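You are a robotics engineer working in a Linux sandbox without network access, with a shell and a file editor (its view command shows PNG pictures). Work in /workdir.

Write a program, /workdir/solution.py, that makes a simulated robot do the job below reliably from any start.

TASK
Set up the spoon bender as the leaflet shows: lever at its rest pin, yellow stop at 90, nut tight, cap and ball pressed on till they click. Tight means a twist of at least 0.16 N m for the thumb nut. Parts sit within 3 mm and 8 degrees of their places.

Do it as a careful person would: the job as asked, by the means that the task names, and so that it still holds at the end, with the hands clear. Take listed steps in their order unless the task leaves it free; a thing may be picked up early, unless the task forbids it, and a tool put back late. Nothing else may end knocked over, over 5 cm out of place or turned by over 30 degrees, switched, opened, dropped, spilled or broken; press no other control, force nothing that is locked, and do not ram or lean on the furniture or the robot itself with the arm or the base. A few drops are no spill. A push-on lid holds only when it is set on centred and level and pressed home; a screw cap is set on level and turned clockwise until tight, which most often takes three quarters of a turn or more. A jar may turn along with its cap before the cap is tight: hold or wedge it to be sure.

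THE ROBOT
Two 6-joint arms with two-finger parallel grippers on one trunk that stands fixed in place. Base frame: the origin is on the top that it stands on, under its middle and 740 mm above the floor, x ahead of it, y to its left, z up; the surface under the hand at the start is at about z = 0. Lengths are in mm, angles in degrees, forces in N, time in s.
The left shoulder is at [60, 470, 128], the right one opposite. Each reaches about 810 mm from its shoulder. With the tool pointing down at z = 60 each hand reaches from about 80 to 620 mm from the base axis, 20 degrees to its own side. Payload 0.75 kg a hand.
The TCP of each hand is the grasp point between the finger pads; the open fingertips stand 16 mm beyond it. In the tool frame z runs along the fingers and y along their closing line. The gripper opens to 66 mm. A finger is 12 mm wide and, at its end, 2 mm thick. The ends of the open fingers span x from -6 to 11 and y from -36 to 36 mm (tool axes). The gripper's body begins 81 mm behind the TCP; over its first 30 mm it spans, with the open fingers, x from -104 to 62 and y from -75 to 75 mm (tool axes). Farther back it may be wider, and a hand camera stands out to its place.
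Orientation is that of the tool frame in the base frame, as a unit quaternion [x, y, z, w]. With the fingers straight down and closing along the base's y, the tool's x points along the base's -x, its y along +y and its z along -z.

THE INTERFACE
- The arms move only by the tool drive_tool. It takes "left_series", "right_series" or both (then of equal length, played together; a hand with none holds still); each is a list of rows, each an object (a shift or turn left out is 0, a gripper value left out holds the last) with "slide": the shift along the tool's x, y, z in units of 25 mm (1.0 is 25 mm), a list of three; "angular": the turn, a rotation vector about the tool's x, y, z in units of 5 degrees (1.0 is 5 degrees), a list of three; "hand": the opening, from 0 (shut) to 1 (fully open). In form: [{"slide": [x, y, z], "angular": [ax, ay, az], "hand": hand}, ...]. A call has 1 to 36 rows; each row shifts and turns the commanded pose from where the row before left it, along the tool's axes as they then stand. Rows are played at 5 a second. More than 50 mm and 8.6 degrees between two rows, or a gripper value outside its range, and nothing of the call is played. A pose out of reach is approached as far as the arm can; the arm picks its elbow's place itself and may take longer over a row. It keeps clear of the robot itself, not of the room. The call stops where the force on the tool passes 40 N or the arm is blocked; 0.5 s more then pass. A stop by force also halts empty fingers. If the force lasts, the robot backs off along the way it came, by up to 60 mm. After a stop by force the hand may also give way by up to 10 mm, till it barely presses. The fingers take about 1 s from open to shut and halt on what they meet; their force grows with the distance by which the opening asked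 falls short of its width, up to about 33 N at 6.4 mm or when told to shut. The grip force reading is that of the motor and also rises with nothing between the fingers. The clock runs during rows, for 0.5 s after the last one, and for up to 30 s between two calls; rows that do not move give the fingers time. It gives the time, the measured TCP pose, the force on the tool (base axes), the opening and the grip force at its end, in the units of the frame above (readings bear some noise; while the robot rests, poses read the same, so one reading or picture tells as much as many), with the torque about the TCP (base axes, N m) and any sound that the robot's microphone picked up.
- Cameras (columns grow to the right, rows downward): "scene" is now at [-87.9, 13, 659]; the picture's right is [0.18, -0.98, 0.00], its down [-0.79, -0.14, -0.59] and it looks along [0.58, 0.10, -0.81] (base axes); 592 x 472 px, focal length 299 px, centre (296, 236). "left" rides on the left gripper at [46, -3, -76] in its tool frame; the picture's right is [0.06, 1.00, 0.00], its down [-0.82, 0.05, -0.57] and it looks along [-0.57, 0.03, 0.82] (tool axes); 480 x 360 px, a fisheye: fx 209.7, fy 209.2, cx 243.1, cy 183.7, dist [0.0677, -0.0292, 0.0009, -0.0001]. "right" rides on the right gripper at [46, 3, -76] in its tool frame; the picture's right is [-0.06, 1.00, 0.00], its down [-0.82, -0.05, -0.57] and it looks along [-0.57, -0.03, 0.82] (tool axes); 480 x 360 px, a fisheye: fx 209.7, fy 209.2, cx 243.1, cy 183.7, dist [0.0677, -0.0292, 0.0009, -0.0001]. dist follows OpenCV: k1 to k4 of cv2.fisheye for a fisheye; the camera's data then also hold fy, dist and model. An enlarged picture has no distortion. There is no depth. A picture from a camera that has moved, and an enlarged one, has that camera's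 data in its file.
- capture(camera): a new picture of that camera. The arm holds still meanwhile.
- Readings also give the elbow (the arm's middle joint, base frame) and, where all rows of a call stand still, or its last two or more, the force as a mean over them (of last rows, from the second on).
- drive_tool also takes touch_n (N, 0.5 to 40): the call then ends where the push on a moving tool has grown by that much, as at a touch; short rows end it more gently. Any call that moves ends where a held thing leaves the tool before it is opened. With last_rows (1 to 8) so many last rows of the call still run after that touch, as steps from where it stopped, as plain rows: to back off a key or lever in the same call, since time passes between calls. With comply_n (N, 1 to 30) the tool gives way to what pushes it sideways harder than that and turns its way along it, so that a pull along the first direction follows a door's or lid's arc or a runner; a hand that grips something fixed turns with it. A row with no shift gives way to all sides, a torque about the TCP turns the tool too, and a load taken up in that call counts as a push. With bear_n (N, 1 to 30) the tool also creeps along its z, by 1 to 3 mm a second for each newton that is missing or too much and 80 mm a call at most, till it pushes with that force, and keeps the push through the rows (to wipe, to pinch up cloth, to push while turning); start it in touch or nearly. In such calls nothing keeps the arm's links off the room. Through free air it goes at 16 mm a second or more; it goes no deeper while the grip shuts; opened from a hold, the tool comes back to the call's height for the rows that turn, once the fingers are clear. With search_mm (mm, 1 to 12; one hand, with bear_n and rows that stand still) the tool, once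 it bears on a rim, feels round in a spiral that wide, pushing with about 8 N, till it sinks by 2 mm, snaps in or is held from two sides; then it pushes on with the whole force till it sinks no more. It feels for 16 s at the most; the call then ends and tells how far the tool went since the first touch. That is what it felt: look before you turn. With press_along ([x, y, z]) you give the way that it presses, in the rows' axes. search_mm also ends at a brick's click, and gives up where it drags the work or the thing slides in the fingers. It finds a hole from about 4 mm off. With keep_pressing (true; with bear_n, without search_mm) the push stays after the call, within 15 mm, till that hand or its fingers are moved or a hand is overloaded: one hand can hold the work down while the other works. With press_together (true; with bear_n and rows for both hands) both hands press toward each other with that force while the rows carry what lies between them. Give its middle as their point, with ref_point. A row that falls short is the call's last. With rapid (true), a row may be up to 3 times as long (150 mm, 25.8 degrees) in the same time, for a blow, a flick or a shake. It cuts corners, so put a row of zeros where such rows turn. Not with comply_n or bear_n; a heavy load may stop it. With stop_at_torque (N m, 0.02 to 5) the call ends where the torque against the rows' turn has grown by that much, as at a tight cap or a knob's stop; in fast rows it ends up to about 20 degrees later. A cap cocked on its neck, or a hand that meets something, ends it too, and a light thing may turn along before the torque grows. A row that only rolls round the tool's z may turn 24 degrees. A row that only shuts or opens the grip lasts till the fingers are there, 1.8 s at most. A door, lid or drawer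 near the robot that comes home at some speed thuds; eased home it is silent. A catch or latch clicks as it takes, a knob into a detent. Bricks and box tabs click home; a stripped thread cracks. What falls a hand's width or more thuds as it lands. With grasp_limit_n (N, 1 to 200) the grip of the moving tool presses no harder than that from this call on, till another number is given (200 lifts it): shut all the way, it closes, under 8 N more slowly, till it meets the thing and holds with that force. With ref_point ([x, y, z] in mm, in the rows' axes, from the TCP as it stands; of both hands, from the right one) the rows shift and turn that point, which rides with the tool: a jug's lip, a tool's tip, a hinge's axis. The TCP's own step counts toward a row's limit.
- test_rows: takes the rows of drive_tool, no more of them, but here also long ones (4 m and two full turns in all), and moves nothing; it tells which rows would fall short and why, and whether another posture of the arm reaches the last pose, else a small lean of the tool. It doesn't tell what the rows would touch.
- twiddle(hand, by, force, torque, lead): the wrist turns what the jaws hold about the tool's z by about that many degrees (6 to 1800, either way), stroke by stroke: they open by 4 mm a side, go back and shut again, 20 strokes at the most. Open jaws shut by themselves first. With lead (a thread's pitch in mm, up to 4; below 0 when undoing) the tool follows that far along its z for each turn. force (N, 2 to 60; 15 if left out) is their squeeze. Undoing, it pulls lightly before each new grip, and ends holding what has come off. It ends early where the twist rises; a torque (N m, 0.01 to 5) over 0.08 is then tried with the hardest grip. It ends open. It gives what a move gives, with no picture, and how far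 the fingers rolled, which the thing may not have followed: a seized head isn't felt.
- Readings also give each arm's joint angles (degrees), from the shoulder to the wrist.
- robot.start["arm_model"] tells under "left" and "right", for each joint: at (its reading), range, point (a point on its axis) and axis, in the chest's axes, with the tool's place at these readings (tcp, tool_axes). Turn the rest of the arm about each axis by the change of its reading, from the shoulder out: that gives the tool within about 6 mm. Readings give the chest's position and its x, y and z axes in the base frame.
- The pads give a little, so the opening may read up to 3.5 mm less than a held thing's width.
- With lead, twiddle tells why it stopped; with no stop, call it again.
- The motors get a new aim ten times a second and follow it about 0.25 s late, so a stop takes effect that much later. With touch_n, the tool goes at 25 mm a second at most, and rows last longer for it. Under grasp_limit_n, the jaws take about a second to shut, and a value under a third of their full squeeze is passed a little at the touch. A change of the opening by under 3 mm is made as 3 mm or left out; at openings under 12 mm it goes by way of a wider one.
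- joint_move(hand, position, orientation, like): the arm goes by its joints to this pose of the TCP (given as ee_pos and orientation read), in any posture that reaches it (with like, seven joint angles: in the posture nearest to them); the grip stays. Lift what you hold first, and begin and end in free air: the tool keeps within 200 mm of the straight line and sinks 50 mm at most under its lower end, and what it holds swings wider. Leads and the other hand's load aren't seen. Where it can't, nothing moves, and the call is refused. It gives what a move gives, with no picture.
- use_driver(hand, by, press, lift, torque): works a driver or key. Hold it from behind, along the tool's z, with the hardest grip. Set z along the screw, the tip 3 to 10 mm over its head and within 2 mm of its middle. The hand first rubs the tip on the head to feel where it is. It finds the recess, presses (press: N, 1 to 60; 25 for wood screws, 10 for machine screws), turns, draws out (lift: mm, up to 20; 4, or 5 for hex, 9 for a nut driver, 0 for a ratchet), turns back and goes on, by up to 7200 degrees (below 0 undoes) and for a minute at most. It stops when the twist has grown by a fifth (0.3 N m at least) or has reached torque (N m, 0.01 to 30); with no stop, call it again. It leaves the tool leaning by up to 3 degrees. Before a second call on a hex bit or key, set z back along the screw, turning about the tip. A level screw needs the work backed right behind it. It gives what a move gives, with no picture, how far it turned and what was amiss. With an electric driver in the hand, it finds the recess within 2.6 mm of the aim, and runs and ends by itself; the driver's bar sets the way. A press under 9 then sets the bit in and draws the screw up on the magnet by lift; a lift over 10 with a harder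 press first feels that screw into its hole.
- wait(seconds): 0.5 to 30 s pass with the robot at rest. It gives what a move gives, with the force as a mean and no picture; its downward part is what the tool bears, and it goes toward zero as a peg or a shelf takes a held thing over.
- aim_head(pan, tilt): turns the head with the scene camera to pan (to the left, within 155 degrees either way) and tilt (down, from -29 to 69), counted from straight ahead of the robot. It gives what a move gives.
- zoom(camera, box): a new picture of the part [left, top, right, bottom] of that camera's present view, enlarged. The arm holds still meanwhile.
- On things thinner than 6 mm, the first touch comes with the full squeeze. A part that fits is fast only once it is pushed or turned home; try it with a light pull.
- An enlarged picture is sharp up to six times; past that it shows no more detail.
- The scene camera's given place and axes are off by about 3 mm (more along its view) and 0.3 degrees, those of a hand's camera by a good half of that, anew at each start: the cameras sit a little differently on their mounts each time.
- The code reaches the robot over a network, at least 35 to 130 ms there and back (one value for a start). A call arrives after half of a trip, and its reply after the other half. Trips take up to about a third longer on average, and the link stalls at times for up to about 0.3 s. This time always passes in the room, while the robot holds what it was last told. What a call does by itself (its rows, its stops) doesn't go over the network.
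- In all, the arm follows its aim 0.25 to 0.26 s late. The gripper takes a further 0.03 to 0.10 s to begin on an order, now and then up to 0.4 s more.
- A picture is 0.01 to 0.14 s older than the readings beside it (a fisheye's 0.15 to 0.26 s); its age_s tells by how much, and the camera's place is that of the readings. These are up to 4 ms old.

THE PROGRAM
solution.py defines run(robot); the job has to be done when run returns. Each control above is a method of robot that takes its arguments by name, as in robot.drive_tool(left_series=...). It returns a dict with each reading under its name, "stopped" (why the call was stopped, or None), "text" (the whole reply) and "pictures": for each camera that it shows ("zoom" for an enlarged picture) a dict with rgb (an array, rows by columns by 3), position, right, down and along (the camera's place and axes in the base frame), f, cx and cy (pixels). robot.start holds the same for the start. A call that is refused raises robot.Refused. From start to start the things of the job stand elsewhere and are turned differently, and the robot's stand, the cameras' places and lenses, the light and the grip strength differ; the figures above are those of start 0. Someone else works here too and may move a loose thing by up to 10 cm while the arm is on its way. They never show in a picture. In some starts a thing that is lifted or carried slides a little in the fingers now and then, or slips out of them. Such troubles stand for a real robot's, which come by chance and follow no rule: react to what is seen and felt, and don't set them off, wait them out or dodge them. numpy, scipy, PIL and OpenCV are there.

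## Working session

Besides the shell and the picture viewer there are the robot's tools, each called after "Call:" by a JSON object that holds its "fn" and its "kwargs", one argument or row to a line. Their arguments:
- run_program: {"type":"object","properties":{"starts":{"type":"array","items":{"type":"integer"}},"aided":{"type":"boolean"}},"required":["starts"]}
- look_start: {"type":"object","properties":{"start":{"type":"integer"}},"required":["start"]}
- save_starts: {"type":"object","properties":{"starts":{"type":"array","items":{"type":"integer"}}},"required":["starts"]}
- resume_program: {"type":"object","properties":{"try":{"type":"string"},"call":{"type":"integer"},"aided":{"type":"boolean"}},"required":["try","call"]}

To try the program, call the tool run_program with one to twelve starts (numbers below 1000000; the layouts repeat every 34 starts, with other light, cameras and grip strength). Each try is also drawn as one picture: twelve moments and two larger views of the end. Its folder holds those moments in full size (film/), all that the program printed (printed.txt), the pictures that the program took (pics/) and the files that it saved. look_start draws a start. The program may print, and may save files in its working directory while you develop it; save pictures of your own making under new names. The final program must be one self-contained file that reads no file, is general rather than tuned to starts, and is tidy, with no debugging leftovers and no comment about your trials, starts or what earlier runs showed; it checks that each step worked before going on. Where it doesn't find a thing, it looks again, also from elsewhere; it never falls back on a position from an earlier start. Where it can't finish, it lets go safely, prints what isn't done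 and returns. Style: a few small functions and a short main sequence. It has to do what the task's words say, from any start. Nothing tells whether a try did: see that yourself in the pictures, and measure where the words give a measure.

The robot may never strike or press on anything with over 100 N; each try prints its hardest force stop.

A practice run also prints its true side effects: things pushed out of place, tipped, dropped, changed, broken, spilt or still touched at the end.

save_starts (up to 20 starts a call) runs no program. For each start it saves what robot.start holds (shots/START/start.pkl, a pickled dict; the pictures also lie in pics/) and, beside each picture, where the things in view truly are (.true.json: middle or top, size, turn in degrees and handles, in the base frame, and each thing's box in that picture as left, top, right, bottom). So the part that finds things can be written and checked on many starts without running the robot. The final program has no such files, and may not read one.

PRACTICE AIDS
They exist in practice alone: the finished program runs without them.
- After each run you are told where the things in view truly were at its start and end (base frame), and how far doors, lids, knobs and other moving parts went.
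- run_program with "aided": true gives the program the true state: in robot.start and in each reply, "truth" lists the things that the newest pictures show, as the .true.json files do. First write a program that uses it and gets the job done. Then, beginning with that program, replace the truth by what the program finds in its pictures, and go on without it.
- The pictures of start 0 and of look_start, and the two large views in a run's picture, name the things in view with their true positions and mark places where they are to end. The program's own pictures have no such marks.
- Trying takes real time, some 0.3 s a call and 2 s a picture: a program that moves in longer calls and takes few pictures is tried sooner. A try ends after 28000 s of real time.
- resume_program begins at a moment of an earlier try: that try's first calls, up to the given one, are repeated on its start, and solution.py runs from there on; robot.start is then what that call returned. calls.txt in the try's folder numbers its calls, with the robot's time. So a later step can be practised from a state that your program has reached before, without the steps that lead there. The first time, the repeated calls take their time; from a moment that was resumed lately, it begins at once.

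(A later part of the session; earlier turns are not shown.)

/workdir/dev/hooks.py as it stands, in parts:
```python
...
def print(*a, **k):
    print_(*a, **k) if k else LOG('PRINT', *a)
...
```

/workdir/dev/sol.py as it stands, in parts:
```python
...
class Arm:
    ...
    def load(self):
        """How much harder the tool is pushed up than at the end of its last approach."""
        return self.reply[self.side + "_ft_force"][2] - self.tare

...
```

```bash
cd /workdir; python3 dev/sum.py 041 | cut -c1-330
```

```text
##### 041_start27
spacer ring 0 @28: <l 0/0> h1 h1 S0.1 z0.5
bending lever 0 @145: REPLAN [-25.69 16.75 -1.93] [ 0.04 -0.03 0.18] c(v23 0.38) !!bending lever is not where it was seen
bending lever 1 @189: c(v24 0.23) z29.6~2 V[(lever,(78,112,0,0))] <l 0/0> h1 h1 S-2.3 z-0.0 L0.06
forming die 0 @310: <l 0/0> h1 h1 S-0.1 z0.5
thumb nut 0 @381: <l 0/0> h1 h1(0.56) S9.3|83|||||| #312 : tq| T(-138.3,0.05,0.39) z-0.2 L0.09
roller 0 @581: <l 0/0> h0 L-0.08 h0 S-0.1 L-0.10 z0.8
push cap 0 @640: <l 0/0> h2 L-0.30 h1 S0.3 L-0.13 z1.0 #430 snap P 18 [-0.9  0.26 1.81] [-3.8, 4.1, 18.0] L-0.07 z0.3
ball handle 0 @706: V[] <l 50/34> !!fingers met something beside ball handle
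ball handle 1 @837: L-0.07 c(v86 0.19) z11.9~6 V[(handle,(378,188,11,81))] <l 50/33> !!fingers met something beside ball handle
ball handle 2 @895: V[(handle,(378,188,11,81))] <l 50/33> h3 h2 <l 0/0> h4 L0.09 h1 S18.9 #606 left went: [-2.8, 2.3, -14.3], : sank S4.5 L-0.80 z0.5 #621 snap P 18 [ 0.62 -0.3  2.78] [0.0, -0.5, 22.8] L-0.76 z-0.7 L-0.85 L-0.78
angle stop 0 @1066: <r 20/20> h4 h0 <l 0/0> h2 h1 S1.3 z0.5
tall stop 0 @1185: <r 5/5> h2 h0 <l 0/0> h2 h1 S-0.9 z0.4 L-0.84 L-0.06 !!The spoon bender is set up.
JUDGE spac 0.0 bend 0.5 form 0.0 thum 0.5 roll 0.5 push 0.5 ball 0.3 angl 0.2 tall 0.1
##### 041_start28
spacer ring 0 @28: V[(ring,(407,344,0,0))] <l 0/0> h2 h1 S0.3 z-0.6
bending lever 0 @135: <l 10/10> h1 h1 S32.5 #120 left went: [7.0, 0.9, -31.8], : sank S-1.7~8 h6r9 S-0.4 z0.7 L4.98 L0.78 L0.45 L0.48 L0.25 !!lever is not at its rest pin L-0.19
forming die 0 @377: <l 0/0> h2 h1 S0.0 z0.2
thumb nut 0 @439: <l 0/0> h1(0.59) h1 S9.7|81|||||| #401 : tq|277 T(-142.7,0.07,0.37) z0.9 L-0.29
roller 0 @637: <l 0/0> h1 L-0.34 h1 S0.3 L-0.34 z0.6
push cap 0 @699: <l 0/0> h2 L-0.36 h1 S0.5 L-0.25 z1.6 #513 snap P 18 [-0.08 0.14 -1.37] [-0.5, -0.9, 22.8] L-0.29 z-0.1
ball handle 0 @767: <l 90/11> h2 h1 <l 40/41> h2 #573 thud, thud, : DROP !!part slipped out of fingers
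ball handle 1 @887: L-0.18 c(v81 0.19) z0.4~4 V[(handle,(103,213,11,80))] <l 35/46> h2 h1 <l 0/0> h5 L-0.23(0.36) L31.95(0.31) h1 S19.8~3 #657 left went: [-3.8, 4.5, -10.4], : sank S6.8 L-0.52 z2.0 #673 snap P 18 [ 0.28 0.37 -1.13] [2.9, -5.6, 19.2] L-0.54 z0.7 L-0.71
angle stop 0 @1049: <r 0/0> h2 h1 <l 0/0> #739 : DROP !!part slipped out of fingers
angle stop 1 @1146: c(v103 0.21) z15.8 V[(angle,(161,28,5,80))] c(v107 0.59) <l 50/32> h3r5 h2r4 <l 0/0> h3 h1 S13.9 #819 left went: [-1.0, 1.0, -14.9], : sank S-1.2~2 z0.2
tall stop 0 @1285: V[] <r 50/40> #884 : DROP !!part slipped out of fingers
tall stop 1 @1434: c(v134 0.10) z10.1~2 V[(stop,(585,-157,12,90))] <r 80/10> h1 h1 <l 45/45> h1 h3 <l 0/0> h3 h1 S15.6 #1002 left went: [1.6, -0.9, -16.1], : sank S-0.1 z0.3 L-0.71 !!The spoon bender is set up.
JUDGE spac 0.0 bend 1.0 form 0.0 thum 0.5 roll 0.5 push 0.5 ball 0.7 angl 0.2 tall 0.1
##### 041_start30
spacer ring 0 @32: V[(ring,(231,138,0,0))] <l 0/0> h3 h1 S1.1 z0.3
bending lever 0 @149: <l 10/10> h1 h2 S-3.0 z0.2 L2.69 L0.42 L1.41 L0.20 L0.34 !!lever is not at its rest pin L-0.71
forming die 0 @373: V[] <l 0/0> h2 h1 S0.2 z-0.5
thumb nut 0 @538: <l 0/0> h1 h1(0.59) S8.9|97|||||| #433 : tq|265 T(-118.1,0.08,0.4) z0.2 L-0.74
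roller 0 @754: <l 0/0> h1 L-0.82 h1 S0.5 L-0.82 z0.1
push cap 0 @822: <r 0/0> h2 h1 <l 0/0> h3 L-0.78 h1 S0.4 L-0.76 z0.8 #590 snap L-0.74 z-0.0
ball handle 0 @944: <r 50/30> h1 h4r6 <l 0/0> h3 L-0.74 h2 S1.1 L0.29 z0.8 #681 snap P 18 [0.19 0.27 0.03] [3.8, -5.7, 20.5] L0.30 z0.1 L0.17
angle stop 0 @1099: <r 0/0> h3 h2 <l 0/0> h1 h2 S-0.5 z-0.3
tall stop 0 @1217: <r 0/0> h2 h1 <l 0/0> h1 h1 S14.2 #841 left went: [0.0, 0.1, -14.6], : sank S-0.6~2 z0.5 L0.12 !!The spoon bender is set up.
JUDGE spac 0.0 bend 0.5 form 0.0 thum 0.5 roll 0.5 push 0.5 ball 1.3 angl 0.2 tall 0.1
##### 041_start31
spacer ring 0 @32: <l 0/0> h1 h0 S-0.3 z0.7
bending lever 0 @139: <l 10/10> h2 h1 S-1.0 z0.3 L4.94 L-0.68
forming die 0 @256: <l 0/0> h2 h1 S-0.4 z-0.1
thumb nut 0 @329: <l 0/0> h2 h1 S9.2|120|||||| #298 : tq|243 T(-140.8,0.07,0.41) z-0.1 L-0.72
roller 0 @532: <l 0/0> h1 L-0.67(0.44) h1 S0.3 L-0.70 z0.1
push cap 0 @585: <l 0/0> h2 L-0.79 h1 S0.8 L-0.73 z1.4 #409 snap P 18 [ 1.13 0.59 -1.1 ] [-1.7, 1.8, 21.0] L-0.72 z-0.1
ball handle 0 @650: <r 35/45> h3 h1 <l 0/0> h3 L-0.64 h1 S1.5 L-0.24 z0.8 #503 snap P 18 [ 0.32 0.46 -0.16] [-2.8, 6.1, 21.6] L-0.35 z-0.4 L-0.44
angle stop 0 @797: <l 15/15> h2 h1 S0.3 z-0.9
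tall stop 0 @854: <r 0/0> h1 h0 <l 0/0> h1 h1 S-0.6 z-0.1 L-0.40 !!The spoon bender is set up.
JUDGE spac 0.0 bend 1.0 form 0.0 thum 0.5 roll 0.5 push 0.5 ball 0.7 angl 0.2 tall 0.1
```

```bash
cd /workdir; grep -A30 "== ball handle 0" runs/041_start27/log.txt | cut -c1-160; python3 - <<'EOF'
import pickle,numpy as np,re
np.set_printoptions(suppress=True,precision=1,linewidth=200)
D=pickle.load(open('/workdir/runs/041_start27/drives.pkl','rb'))
ks=[int(l.split()[1]) for l in open('/workdir/runs/041_start27/log.txt') if l.startswith('state') and 'ball' in l]
for d in D:
    if ks[1]-10<=d['n']<=ks[1]-3: print(d['n'],d['q'],d['aim']-d['q'],d['F'],d['T'],d['w'],d['stop'])
EOF
awk '$2>780 && $2<1400 && $4!="drive_tool"{printf "%s:%s ",$1,int($2)}' runs/040_start30/calls.txt; echo; awk '$2>380 && $2<900 && $4!="drive_tool"{printf "%s:%s ",$1,int($2)}' runs/040_start28/calls.txt
```

```text
== ball handle 0 t 706.5
survey {'angle': (538, -53, -1, 0), 'stop': (509, -101, -1, 0)} 22392
  close v85 sup 0.89
  moved [-0.45  1.68 -0.11] [ 6.78 -0.34  0.  ] 
 take left w 33 slant 50 tilt 34 to [195.  -5.   0.] 0
PRINT the fingers met something beside the ball handle
state 497 ball handle
== ball handle 1 t 837.2
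  lever -0.07 v87 sup 0.88
  close v86 sup 0.19
  seat [ 2.41  4.97 11.88 -0.02  0.   -0.  ]
survey {'handle': (378, 188, 11, 81), 'angle': (538, -53, -1, 0), 'stop': (509, -102, -1, 0)} 22264
  close v90 sup 0.90
  moved [-3.32  1.11 -0.05] [-0.04 -0.28  0.  ] 
 take left w 33 slant 50 tilt 33 to [195.  -5.   0.] 0
PRINT the fingers met something beside the ball handle
state 530 ball handle
== ball handle 2 t 895.1
survey {'handle': (378, 188, 11, 81), 'angle': (538, -53, -1, 0), 'stop': (509, -101, -1, 0)} 22181
  close v93 sup 0.89
  moved [-3.39  1.18 -0.  ] [ 0.18 -0.3   0.  ] 
 take left w 33 slant 50 tilt 33 to [195.  -5.   0.] 0
  held v94 sup 0.84 [-21.86  -0.62  30.4 ] [-1.53 -0.23  2.27  0.54  0.38 -0.  ] w 31.2
  held v95 sup 0.86 [-23.47  -0.52  31.82] [ 0.15 -0.11 -2.14  0.13 -0.05  0.  ] w 31.2
  close v96 sup 0.86
  moved [-3.93  5.49 -1.86] [-0.    0.02 -0.  ] 
 take left w 33 slant 0 tilt 0 to [271.01  79.64  48.09] 0
  held v97 sup 0.87 [ 3.76 -1.34 37.56] [ 2.33 -0.27  2.79  1.03 -2.81  0.  ] w 29.0
  lever 0.09 v99 sup 0.83
  held v100 sup 0.90 [ 3.59 -0.89 37.76] [-0.48  0.04 -0.19 -0.17  0.31 -0.  ] w 29.0
  entry [ 0.3  -0.3  23.69] [-0.25  0.1   0.09]
487 [-41.1  50.   50.6   3.7 112.  149.6] [-0.1 -0.9 -1.6 -0.2  0.9  0.4] [0.6, -1.8, 2.6] [0.02, 0.04, 0.07] 43.9 None
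488 [-41.1  50.2  51.    3.7 111.4 149.6] [-0.1 -0.9 -1.5 -0.2  0.8  0.3] [0.9, -0.8, 2.1] [0.06, 0.03, 0.04] 43.9 None
489 [-41.1  50.6  51.8   3.7 110.2 149.6] [-0.1 -0.9 -1.4 -0.2  0.8  0.3] [0.0, -1.3, 2.1] [0.05, 0.04, 0.03] 43.9 None
490 [-41.1  51.2  52.5   3.8 108.9 149.6] [-0.1 -1.  -1.2 -0.3  0.7  0.1] [-0.1, -1.1, 1.9] [0.05, 0.08, 0.02] 43.9 None
491 [-41.   51.5  53.    3.7 108.1 149.7] [-0.2 -0.8 -1.  -0.3  0.3 -0. ] [3.2, -3.2, 8.0] [-0.08, 0.09, 0.04] 43.4 None
492 [-41.   51.4  53.2   3.6 107.9 149.7] [-0.3 -0.4 -1.  -0.2 -0.  -0.1] [4.4, -3.9, 13.6] [-0.14, 0.14, 0.0] 43.2 None
493 [-41.   50.9  48.6   3.8 115.3 149.8] [-0.3 -2.6 -2.2 -0.2  1.   0.4] [-0.3, -0.2, -3.7] [-0.09, -0.06, 0.04] 43.9 None
494 [-39.5  -1.3  95.9   2.1  85.  144.8] [ 0.1 -2.3 -0.3 -0.4 -0.2  0.3] [4.2, -3.2, 1.7] [0.07, 0.1, -0.04] 43.9 None
467:784 472:799 473:799 474:800 492:819 493:819 499:835 513:852 516:857 533:890 552:925 553:925 556:932 557:932 558:932 559:932 560:932 561:932 562:932 563:935 564:936 565:936 566:936 567:936 568:936 569:936 571:940 573:946 575:951 577:958 579:963 581:969 584:978 586:984 588:991 590:997 592:1004 594:1011 599:1039 603:1062 618:1089 619:1089 620:1089 621:1089 622:1089 623:1090 624:1090 625:1092 626:1092 627:1092 628:1093 629:1093 630:1093 631:1093 633:1096 635:1103 637:1108 639:1114 641:1120 643:1126 646:1135 648:1141 650:1148 652:1154 654:1161 656:1167 660:1192 666:1209 667:1209 670:1214 671:1215 672:1215 673:1215 674:1215 675:1215 676:1215 677:1218 678:1218 679:1218 680:1218 681:1218 682:1218 683:1218 685:1222 687:1228 689:1234 691:1240 693:1245 695:1251 698:1260 700:1267 702:1273 704:1280 706:1286 708:1293 712:1318 726:1337 731:1351 747:1381 
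217:384 220:393 221:393 222:393 241:412 242:412 248:428 262:447 265:453 266:453 267:453 336:602 337:602 343:618 344:618 348:625 375:660 376:660 380:676 381:676 385:688 401:707 405:719 406:719 407:719 425:737 426:738 431:750 445:766 449:776 450:777 451:777 464:791 465:791 479:807 480:807 484:840 499:861 503:874 518:897 
```

```bash
cd /workdir && ls && ls dev dev/src && diff -r dev/src /tmp/src_final2 && echo same; cat dev/build.sh; wc -l dev/final2.py; ls -d runs/* tries/* 2>/dev/null | tail -20
```

```text
dev
pics
runs
shots
solution.py
start0
view
dev:
V.pkl
V2.pkl
base.py
build.sh
cl.py
closeshow.py
closetest.py
dr.py
drops.py
ed.py
err1.py
err2.py
final1.py
final2.py
findtest.py
fitf.py
fitp.py
fitp2.py
fr.py
geo.py
hooks.py
kin.py
lint.py
ly.py
lying.py
mont.py
mos.py
none.py
p2.py
p3.py
p4.py
p5.py
p6.py
p7.py
p8.py
plantest.py
plate0.py
plate1.py
plate2.py
room.py
s.sh
sol.py
sol_prev.py
src
stiff.py
sum.py
surv.py
survall.py
truthw.py
x1.py
x2.py

dev/src:
a_geometry.py
b_shapes.py
c_vision.py
d_arm.py
e_world.py
f_find.py
g_plan.py
h_hands.py
i_job.py
same
#!/bin/bash
# usage: build.sh [harness.py]  -> solution.py
cd /workdir; cat dev/src/*.py > dev/sol.py
if [ -n "$1" ]; then cat dev/sol.py dev/hooks.py "$1" > solution.py
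else python3 -c "
import re
s=open('dev/sol.py').read()
open('solution.py','w').write(re.sub(r'(?m)^ *NOTE\(.*\n','',s).rstrip()+'\n')"
fi
python3 -m py_compile solution.py && rm -rf __pycache__
1505 dev/final2.py
runs/037_start54
runs/037_start57
runs/037_start58
runs/037_start92
runs/038_start24
runs/039_start24
runs/039_start37
runs/039_start55
runs/039_start56
runs/039_start59
runs/040_start26
runs/040_start27
runs/040_start28
runs/040_start29
runs/040_start30
runs/040_start31
runs/041_start27
runs/041_start28
runs/041_start30
runs/041_start31
```

```bash
cd /workdir && cp dev/final2.py solution.py && cat dev/src/a_geometry.py dev/src/b_shapes.py dev/src/c_vision.py
```

```text
"""Sets up the spoon bender as its leaflet shows.

Poses are 4 x 4 matrices in the base frame; lengths are in mm and angles in degrees.
The arms calibrate themselves on the blue plate, every part is measured by fitting its
outline to camera pictures, and every step is checked before the next one begins.
"""
import itertools
from collections import namedtuple
from functools import cached_property

import cv2
import numpy as np
from numpy.linalg import inv, norm
from scipy.ndimage import gaussian_filter, map_coordinates
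from scipy.optimize import least_squares
from scipy.spatial import cKDTree
from scipy.spatial.transform import Rotation


class Trouble(Exception):
    """A step went wrong; the caller may try it again."""


# ---------------------------------------------------------------- poses

def shift(x=0.0, y=0.0, z=0.0):
    pose = np.eye(4)
    pose[:3, 3] = x, y, z
    return pose


def turn(axis, angle):
    i, j = {"x": (1, 2), "y": (2, 0), "z": (0, 1)}[axis]
    c, s = np.cos(np.radians(angle)), np.sin(np.radians(angle))
    pose = np.eye(4)
    pose[i, i], pose[i, j], pose[j, i], pose[j, j] = c, -s, s, c
    return pose


def placed(pose, point):
    """The same orientation at another point."""
    pose = pose.copy()
    pose[:3, 3] = point
    return pose


def nudge(step):
    """The pose for a shift and a rotation vector."""
    pose = shift(*step[:3])
    pose[:3, :3] = cv2.Rodrigues(np.radians(step[3:]))[0]
    return pose


def step_between(a, b):
    """Shift and rotation vector that lead from a to b, in a's axes."""
    pose = inv(a) @ b
    return np.r_[pose[:3, 3], Rotation.from_matrix(pose[:3, :3]).as_rotvec(degrees=True)]


def carry(pose, points):
    return np.asarray(points, float) @ pose[:3, :3].T + pose[:3, 3]


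def heading(vector):
    return np.degrees(np.arctan2(vector[1], vector[0]))


def lean(vector):
    """Angle between a unit vector and the vertical."""
    return np.degrees(np.arccos(np.clip(vector[2], -1, 1)))


def pointing(axis):
    """The orientation with its z along an axis and its y level."""
    return turn("z", heading(axis)) @ turn("y", lean(axis / norm(axis)))


def grid(half, pitch):
    """Points of a disc in the xy plane."""
    line = np.arange(-int(half / pitch), int(half / pitch) + 1) * pitch
    points = np.array(np.meshgrid(line, line, [0.0])).reshape(3, -1).T
    return points[norm(points, axis=1) <= half]


def grouped(points, size):
    """Points in groups, one for each square of that size."""
    squares = points[:, :2] // size
    return [points[(squares == square).all(1)] for square in np.unique(squares, axis=0)]


# ---------------------------------------------------------------- shapes
# Called with the place of an eye, a shape gives its visible edges: points, tangents and cues.

ANY, BLUE, LIGHT = range(3)          # an edge is any change, or a rise in blueness or lightness


def segment(a, b, count):
    a, b = np.array(a, float), np.array(b, float)
    points = a + (np.arange(count)[:, None] + 0.5) / count * (b - a)
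    return points, np.tile((b - a) / norm(b - a), (count, 1))


def circle(radius, z, count, centre=(0, 0)):
    angle = -np.arange(count) * 2 * np.pi / count
    c, s = np.cos(angle), np.sin(angle)
    return np.c_[centre[0] + radius * c, centre[1] + radius * s, 0 * c + z], np.c_[s, -c, 0 * c]


def joined(pieces, cue=ANY):
    points, tangents = (np.vstack(column) for column in zip(*pieces))
    return points, tangents, np.full(len(points), cue)


def unhidden(solid, edges, eye):
    rays = eye - edges[0]
    steps = np.geomspace(0.7, 60, 12)[:, None, None] * rays / norm(rays, axis=1, keepdims=True)
    free = solid.distance(edges[0] + steps).min(0) > -0.05
    return [column[free] for column in edges]


class Box:
    def __init__(self, low, high):
        self.low, self.high = np.array(low, float), np.array(high, float)

    def distance(self, points):
        gaps = np.maximum(self.low - points, points - self.high)
        return norm(np.maximum(gaps, 0), axis=-1) + np.minimum(gaps.max(-1), 0)

    def rim(self, eye, pitch):
        """Its outline, counter-clockwise: the foot of the sides that face the eye, else their top."""
        (x0, y0, foot), (x1, y1, top) = self.low, self.high
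        corners = [(x0, y0), (x1, y0), (x1, y1), (x0, y1)]
        heights = np.where([eye[1] < y0, eye[0] > x1, eye[1] > y1, eye[0] < x0], foot, top)
        return [segment((*a, z), (*b, z), int(norm(np.subtract(a, b)) / pitch) + 6)
                for a, b, z in zip(corners, corners[1:] + corners[:1], heights)]

    def __call__(self, eye):
        return joined(self.rim(eye, 12))

    def filled(self, pitch):
        axes = [np.linspace(a, b, int((b - a) / pitch) + 2) for a, b in zip(self.low, self.high)]
        return np.array(np.meshgrid(*axes)).reshape(3, -1).T


class Turned:
    """Stacked cylinders (radius, foot, top), perhaps with a bore (radius, mouths) and a ball (radius, z)."""

    def __init__(self, cylinders, bore=(0,), ball=(0, 0)):
        self.cylinders, self.bore, self.ball = cylinders, bore, ball

    def distance(self, points):
        rho, z = norm(points[..., :2], axis=-1), points[..., 2]
        gaps = [np.maximum(rho - r, np.maximum(foot - z, z - top)) for r, foot, top in self.cylinders]
        return np.min(gaps + [np.hypot(rho, z - self.ball[1]) - self.ball[0]], axis=0)

    def __call__(self, eye):
        edges, (bore, *mouths) = [], self.bore
        for r, foot, top in self.cylinders:
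            edges += [circle(r, z, int(3 * r) + 8) for z in (foot, top)]
            aside = np.arccos(min(r / norm(eye[:2]), 1))
            for angle in np.radians(heading(eye)) + np.array([-aside, aside]):
                x, y = r * np.cos(angle), r * np.sin(angle)
                edges.append(segment((x, y, foot), (x, y, top), int((top - foot) / 2.5) + 1))
        edges += [circle(bore, z, 20) for z in mouths]
        if self.ball[0]:
            sine = self.ball[0] / norm(eye - [0, 0, self.ball[1]])
            frame = shift(z=self.ball[1]) @ pointing(eye - [0, 0, self.ball[1]])
            points, tangents = circle(self.ball[0] * np.sqrt(1 - sine ** 2), self.ball[0] * sine, 50)
            edges.append((carry(frame, points), tangents @ frame[:3, :3].T))
        return unhidden(self, joined(edges), eye)


class Lever:
    """A bar with its hole at the origin, and the pins for the roller and the ball on its x axis."""
    bar = Box((-17, -15, 0), (160, 15, 10))
    pins = {37.5: Turned([(5, 10, 43)]), 145: Turned([(5, 10, 29)])}

    def distance(self, points):
        gaps = [pin.distance(points - [x, 0, 0]) for x, pin in self.pins.items()]
        return np.min(gaps + [self.bar.distance(points)], axis=0)

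    def __call__(self, eye):
        edges = [circle(6.35, 10, 24)] + self.bar.rim(eye, 6)
        for x, pin in self.pins.items():
            points, tangents, _ = pin(eye - [x, 0, 0])
            edges.append((points + [x, 0, 0], tangents))
        return unhidden(self, joined(edges), eye)


def bar_sides(eye):
    return joined(Box((55, -15, 0), (160, 15, 10)).rim(eye, 3)[::2])


# The plate's frame: origin at the foot of the post, x along the resting lever.
PLATE_TOP = 30.0
PLATE, PAD = Box((-75, -60, 0), (140, 95, 0)), Box((102, -16, 0), (128, 40, 8))
HOLES = {"90": (-22.2, 61.1), "60": (11.3, 64.0), "30": (41.8, 49.8), "lone": (-42, -36)}
BASE, POST = Box((-75, -60, -30), (140, 95, 0)), Box((-6, -6, 0), (6, 6, 55))
REST_PIN = Box((84, -24.5, 0), (92, -16.5, 22))
FEET = [Box((x, y, -30), (x + 17, y + 17, -10)) for x in (-75, 123) for y in (-77, 95)]


def plate_shape(eye):
    edges = PLATE.rim(eye, 4) + [(points, -tangents) for points, tangents in PAD.rim(eye, 8)]
    holes = [circle(5.2, 0, 20, centre) for centre in HOLES.values()]
    return [np.concatenate(pair) for pair in zip(joined(edges, BLUE), joined(holes, LIGHT))]


# A grip: a frame between the pads, the width there, the turns about that frame's z that suit it,
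# and how far the fingertips reach past the frame.
Grip = namedtuple("Grip", "frame width spins reach", defaults=[range(0, 360, 15), 7])
BALL_GRIPS = [Grip(shift(z=33.5), 33, reach=9), Grip(shift(z=9), 22, (0, 180)),
              Grip(shift(z=25) @ turn("y", -90), 50, (90, 270)),
              Grip(shift(z=33.5) @ turn("y", -90), 33, (-28, -14, 14, 28, 152, 166, 194, 208))]

# A part sits at `seat` on the plate or the lever, `depth` below where it first meets its pin or hole;
# without turning or pressing it comes nearer than `loose` to its seat. They are in the leaflet's order.
Part = namedtuple("Part", "shape height grips on seat depth loose", defaults=[4])
LEVER, NUT, CAP, BALL = "bending lever", "thumb nut", "push cap", "ball handle"
PARTS = {
    "spacer ring": Part(Turned([(16.82, 0, 8)], (6.35, 0, 8)), 8, [Grip(shift(z=8), 34)],
                        "plate", shift(), 55),
    LEVER: Part(Lever(), 44, [Grip(shift(37.5, 0, 19.5), 10, (90, 270))],
                "plate", shift(z=8) @ turn("z", 4), 47),
    "forming die": Part(Turned([(18, 0.3, 23.7)], (6.35, 0.3, 23.7)), 24,
                        [Grip(shift(z=z), 36, reach=9) for z in (13, 20)],
                        "plate", shift(z=18), 37),
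    NUT: Part(Turned([(8.7, 0, 14), (15.6, 14, 23.8)], (5.3, 0, 23.8)), 24,
              [Grip(shift(z=20), 30.5, reach=8), Grip(shift(z=5), 17.4, reach=4)],
              "plate", shift(z=42.5), 12.5, 11),
    "roller": Part(Turned([(13, 0.3, 23.7)], (5.3, 0.3, 23.7)), 24, [Grip(shift(z=z), 26) for z in (13, 20)],
                   LEVER, shift(37.5, 0, 10), 34),
    CAP: Part(Turned([(9, 0, 13)], (5.3, 0)), 16, [Grip(shift(z=9), 18, reach=6.5)],
              LEVER, shift(37.5, 0, 35), 9, 3),
    BALL: Part(Turned([(11, 0, 21)], (5.3, 0), (16.5, 33.5)), 50, BALL_GRIPS,
               LEVER, shift(145, 0, 10), 20, 8),
    "angle stop": Part(Turned([(5, 0.6, 16), (8, 16, 41.5)]), 42, [Grip(shift(z=30), 16, reach=9)],
                       "plate", shift(*HOLES["90"], -16), 16),
    "tall stop": Part(Turned([(5, 0.6, 16), (12, 16, 57), (11, 18, 58)]), 58, [Grip(shift(z=37), 24, reach=13)],
                      "plate", shift(*HOLES["lone"], -16), 16),
}


# The hand, in the tool's frame.
TIP, PAD_MIDDLE = 17.0, 2.5
PADS = [PAD_MIDDLE, 0.0, 0.0]
JAW_RAIL = Box((-30, -75, -120), (30, 75, -81))
HAND_BODY = np.vstack([box.filled(25) for box in (
    JAW_RAIL, Box((-108, -25, -145), (-55, 25, -81)),
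    Box((45, -12, -90), (62, 12, -68)), Box((-35, -35, -225), (35, 35, -150)))])


def finger_corners(width, back):
    """The corners of both fingers' cross-sections at some distance from their tips."""
    xs, ys = (-2 - 0.36 * min(back, 60), 7.7 + 0.2 * back), (0.1 * back - 0.1, 2.9 + 0.42 * min(back, 66))
    return np.array([[x, side * (width / 2 + y), TIP - back] for side in (-1, 1) for y in ys for x in xs])


def finger_shape(width):
    tip, neck = finger_corners(width, 0), finger_corners(width, 26)
    edges = [segment(tip[k + a], other[k + b], 14) for k in (0, 4)
             for a, other, b in ((0, tip, 1), (0, neck, 0), (3, neck, 3))]
    return lambda eye: joined(edges)


# ---------------------------------------------------------------- measuring in pictures

Fit = namedtuple("Fit", "pose support weight")     # support: the share of the outline that is seen
NO_FIT = Fit(None, 0, None)
# A tint is lightness, red against green and blue against green, all as logarithms.
TINT_AXES = np.array([[1 / 3, 1, 0], [1 / 3, -1, -1], [1 / 3, 0, 1]], np.float32)


def camera_pose(picture):
    pose = shift(*picture["position"])
    axes = np.column_stack([picture[key] for key in ("right", "down", "along")])
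    pose[:3, :3] = Rotation.from_matrix(axes).as_matrix()
    return pose


class View:
    """An undistorted picture; `locate` tells its camera's pose by the errors known at the time."""

    def __init__(self, picture, locate, depth=750):
        self.locate, self.pose, self.f, self.depth = locate, locate(), picture["f"], depth
        self.centre = np.array([picture["cx"], picture["cy"]]) - 0.5
        self.rgb = cv2.GaussianBlur(picture["rgb"].astype(np.float32), (0, 0), 0.9)
        self.size = np.array(self.rgb.shape[1::-1])
        red, _, blue = np.moveaxis(self.rgb, 2, 0)
        self.cues = {BLUE: np.log(np.maximum(blue - red, 0) + 12) / 2, LIGHT: np.log(blue + 8)}
        self.tones = np.log(self.rgb + 12)
        self.clear = np.pad(np.ones(self.size[::-1] - 8, bool), 4)

    def pixels(self, points):
        local = carry(inv(self.pose), points)
        return local[..., :2] / np.maximum(local[..., 2:], 1) * self.f + self.centre

    def cells(self, pixels):
        x, y = np.moveaxis(np.clip(pixels + 0.5, 0, self.size - 1).astype(int), -1, 0)
        return y, x

    def shows(self, pixels):
        return self.clear[self.cells(pixels)]

    def on_level(self, pixels, z):
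        """Where the rays through these pixels meet a level plane."""
        flat = (np.asarray(pixels, float) - self.centre) / self.f
        rays = np.insert(flat, 2, 1, axis=-1) @ self.pose[:3, :3].T
        return self.pose[:3, 3] + rays * (z - self.pose[2, 3]) / np.minimum(rays[..., 2:], -1e-3)

    def outline(self, shape, pose):
        """A shape's visible edge points: own coordinates, pixels, pixel normals and cues."""
        points, tangents, cues = shape(carry(inv(pose), self.pose[:3, 3]))
        pixels = self.pixels(carry(pose, points))
        along = self.pixels(carry(pose, points + 0.1 * tangents)) - pixels
        normals = along[:, ::-1] * [1, -1] / (norm(along, axis=1, keepdims=True) + 1e-9)
        return points, pixels, normals, cues

    @cached_property
    def grain(self):
        """Each pixel's edge as a complex number: its clearness, and its direction doubled."""
        width = float(max(self.f / self.depth, 1.4))
        doubled, strength = 0, (0.04 / width) ** 2
        for tone in cv2.split(self.tones):
            down, right = np.gradient(cv2.GaussianBlur(tone, (0, 0), 0.4 * width))
            doubled += (right + 1j * down) ** 2
            strength += right ** 2 + down ** 2
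        return gaussian_filter(doubled / strength, 0.8 * width)

    @cached_property
    def tints(self):
        """Each pixel's tint against the table's, which fills most of the working area."""
        pixels = self.pixels(grid(250, 10) + [300, 100, 0])
        pixels = pixels[self.shows(pixels)]
        table = sample(self.tones, pixels) if len(pixels) else self.tones[self.clear]
        return (self.tones - np.median(table, axis=0)) @ TINT_AXES

    def match(self, shape, attitude, spots):
        """Score and pose where, of some neighbouring spots, a shape's outline follows the edges best."""
        points, _, normals, _ = self.outline(shape, shift(*spots.mean(0)) @ attitude)
        cells = self.cells(self.pixels(carry(attitude, points[::2]) + spots[:, None]))
        scores = (((self.grain[cells] * (normals[::2] @ [1, -1j]) ** 2).real - 0.1) * self.clear[cells]).sum(1)
        return scores.max(), shift(*spots[scores.argmax()]) @ attitude

    def covered(self, things):
        """The mask of the pixels that these things (pose, shape) fill."""
        mask = np.zeros(self.rgb.shape[:2], np.uint8)
        for pose, shape in things:
            pixels = np.clip(self.outline(shape, pose)[1], -9000, 9000)
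            cv2.fillConvexPoly(mask, cv2.convexHull(pixels.astype(np.int32)), 1)
        return mask


def likeliest(matches, count):
    """The best few of some matches (score, pose)."""
    return sorted(matches, key=lambda match: -match[0])[:count]


def clearest(choices):
    """Of some fits, the one with the most support."""
    return max(choices, key=lambda fit: fit.support)


def sample(image, pixels):
    if image.ndim == 3:
        return np.stack([sample(image[..., k], pixels) for k in range(3)], -1)
    return map_coordinates(image, [pixels[..., 1], pixels[..., 0]], order=1, mode="nearest")


def nearest_edges(view, pixels, normals, cues, reach):
    """For each point: how far along its normal the likeliest edge lies, and whether there is one."""
    steps = np.arange(-reach - 3, reach + 3.1, 0.5)
    line = pixels[:, None] + steps[:, None] * normals[:, None]
    tones, colours = sample(view.tones, line), sample(view.rgb, line)
    strength = norm(tones[:, 4:] - tones[:, :-4], axis=2) * 2
    for cue, image in view.cues.items():
        profile = sample(image, line[cues == cue])
        strength[cues == cue] = profile[:, 4:] - profile[:, :-4]
    steps, rows = steps[2:-2], np.arange(len(pixels))
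    peak = (strength >= np.roll(strength, 1, 1)) & (strength >= np.roll(strength, -1, 1))
    merit = peak * np.sqrt(np.clip(strength, 0, 0.8)) * np.exp(-0.5 * (steps / reach) ** 2)
    best = merit[:, 4:-4].argmax(1) + 4
    near = best[:, None] + np.arange(-3, 4)
    slope = norm(colours[:, 3:-1] - colours[:, 1:-3], axis=2)[rows[:, None], near] ** 4 + 1e-9
    found = peak[rows, best] & (strength[rows, best] > 0.13) & view.shows(pixels)
    return (slope * steps[near]).sum(1) / slope.sum(1), found


def refine(views, shape, guess, spread, reaches=(4, 3, 2, 2), start=None):
    """Pulls a shape onto the edges in the views; spread says how far each of its axes may give."""
    pose, prior = guess if start is None else start, np.diag(np.asarray(spread, float) ** -2)
    for reach in reaches:
        slopes, gaps, shown = [], [], 0
        for view in views:
            points, pixels, normals, cues = view.outline(shape, pose)
            gap, found = nearest_edges(view, pixels, normals, cues, reach)
            moved = [view.pixels(carry(pose @ nudge(step), points)) for step in np.eye(6) * 0.01]
            slopes.append((((moved - pixels) * normals).sum(2).T * 100)[found])
            gaps.append(gap[found])
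            shown += view.shows(pixels).sum()
        slopes, gaps, step = np.vstack(slopes), np.concatenate(gaps), np.zeros(6)
        for scale in np.geomspace(reach, max(0.6, reach / 5), 8):
            trust = (1 + ((gaps - slopes @ step) / scale) ** 2) ** -2 / (2 * scale) ** 2
            weight = slopes.T @ (slopes * trust[:, None])
            step = np.linalg.solve(weight + prior, slopes.T @ (trust * gaps) - prior @ step_between(guess, pose))
        pose = pose @ nudge(step)
    return Fit(pose, (abs(gaps - slopes @ step) < 1).sum() / max(shown, 40), weight)
```

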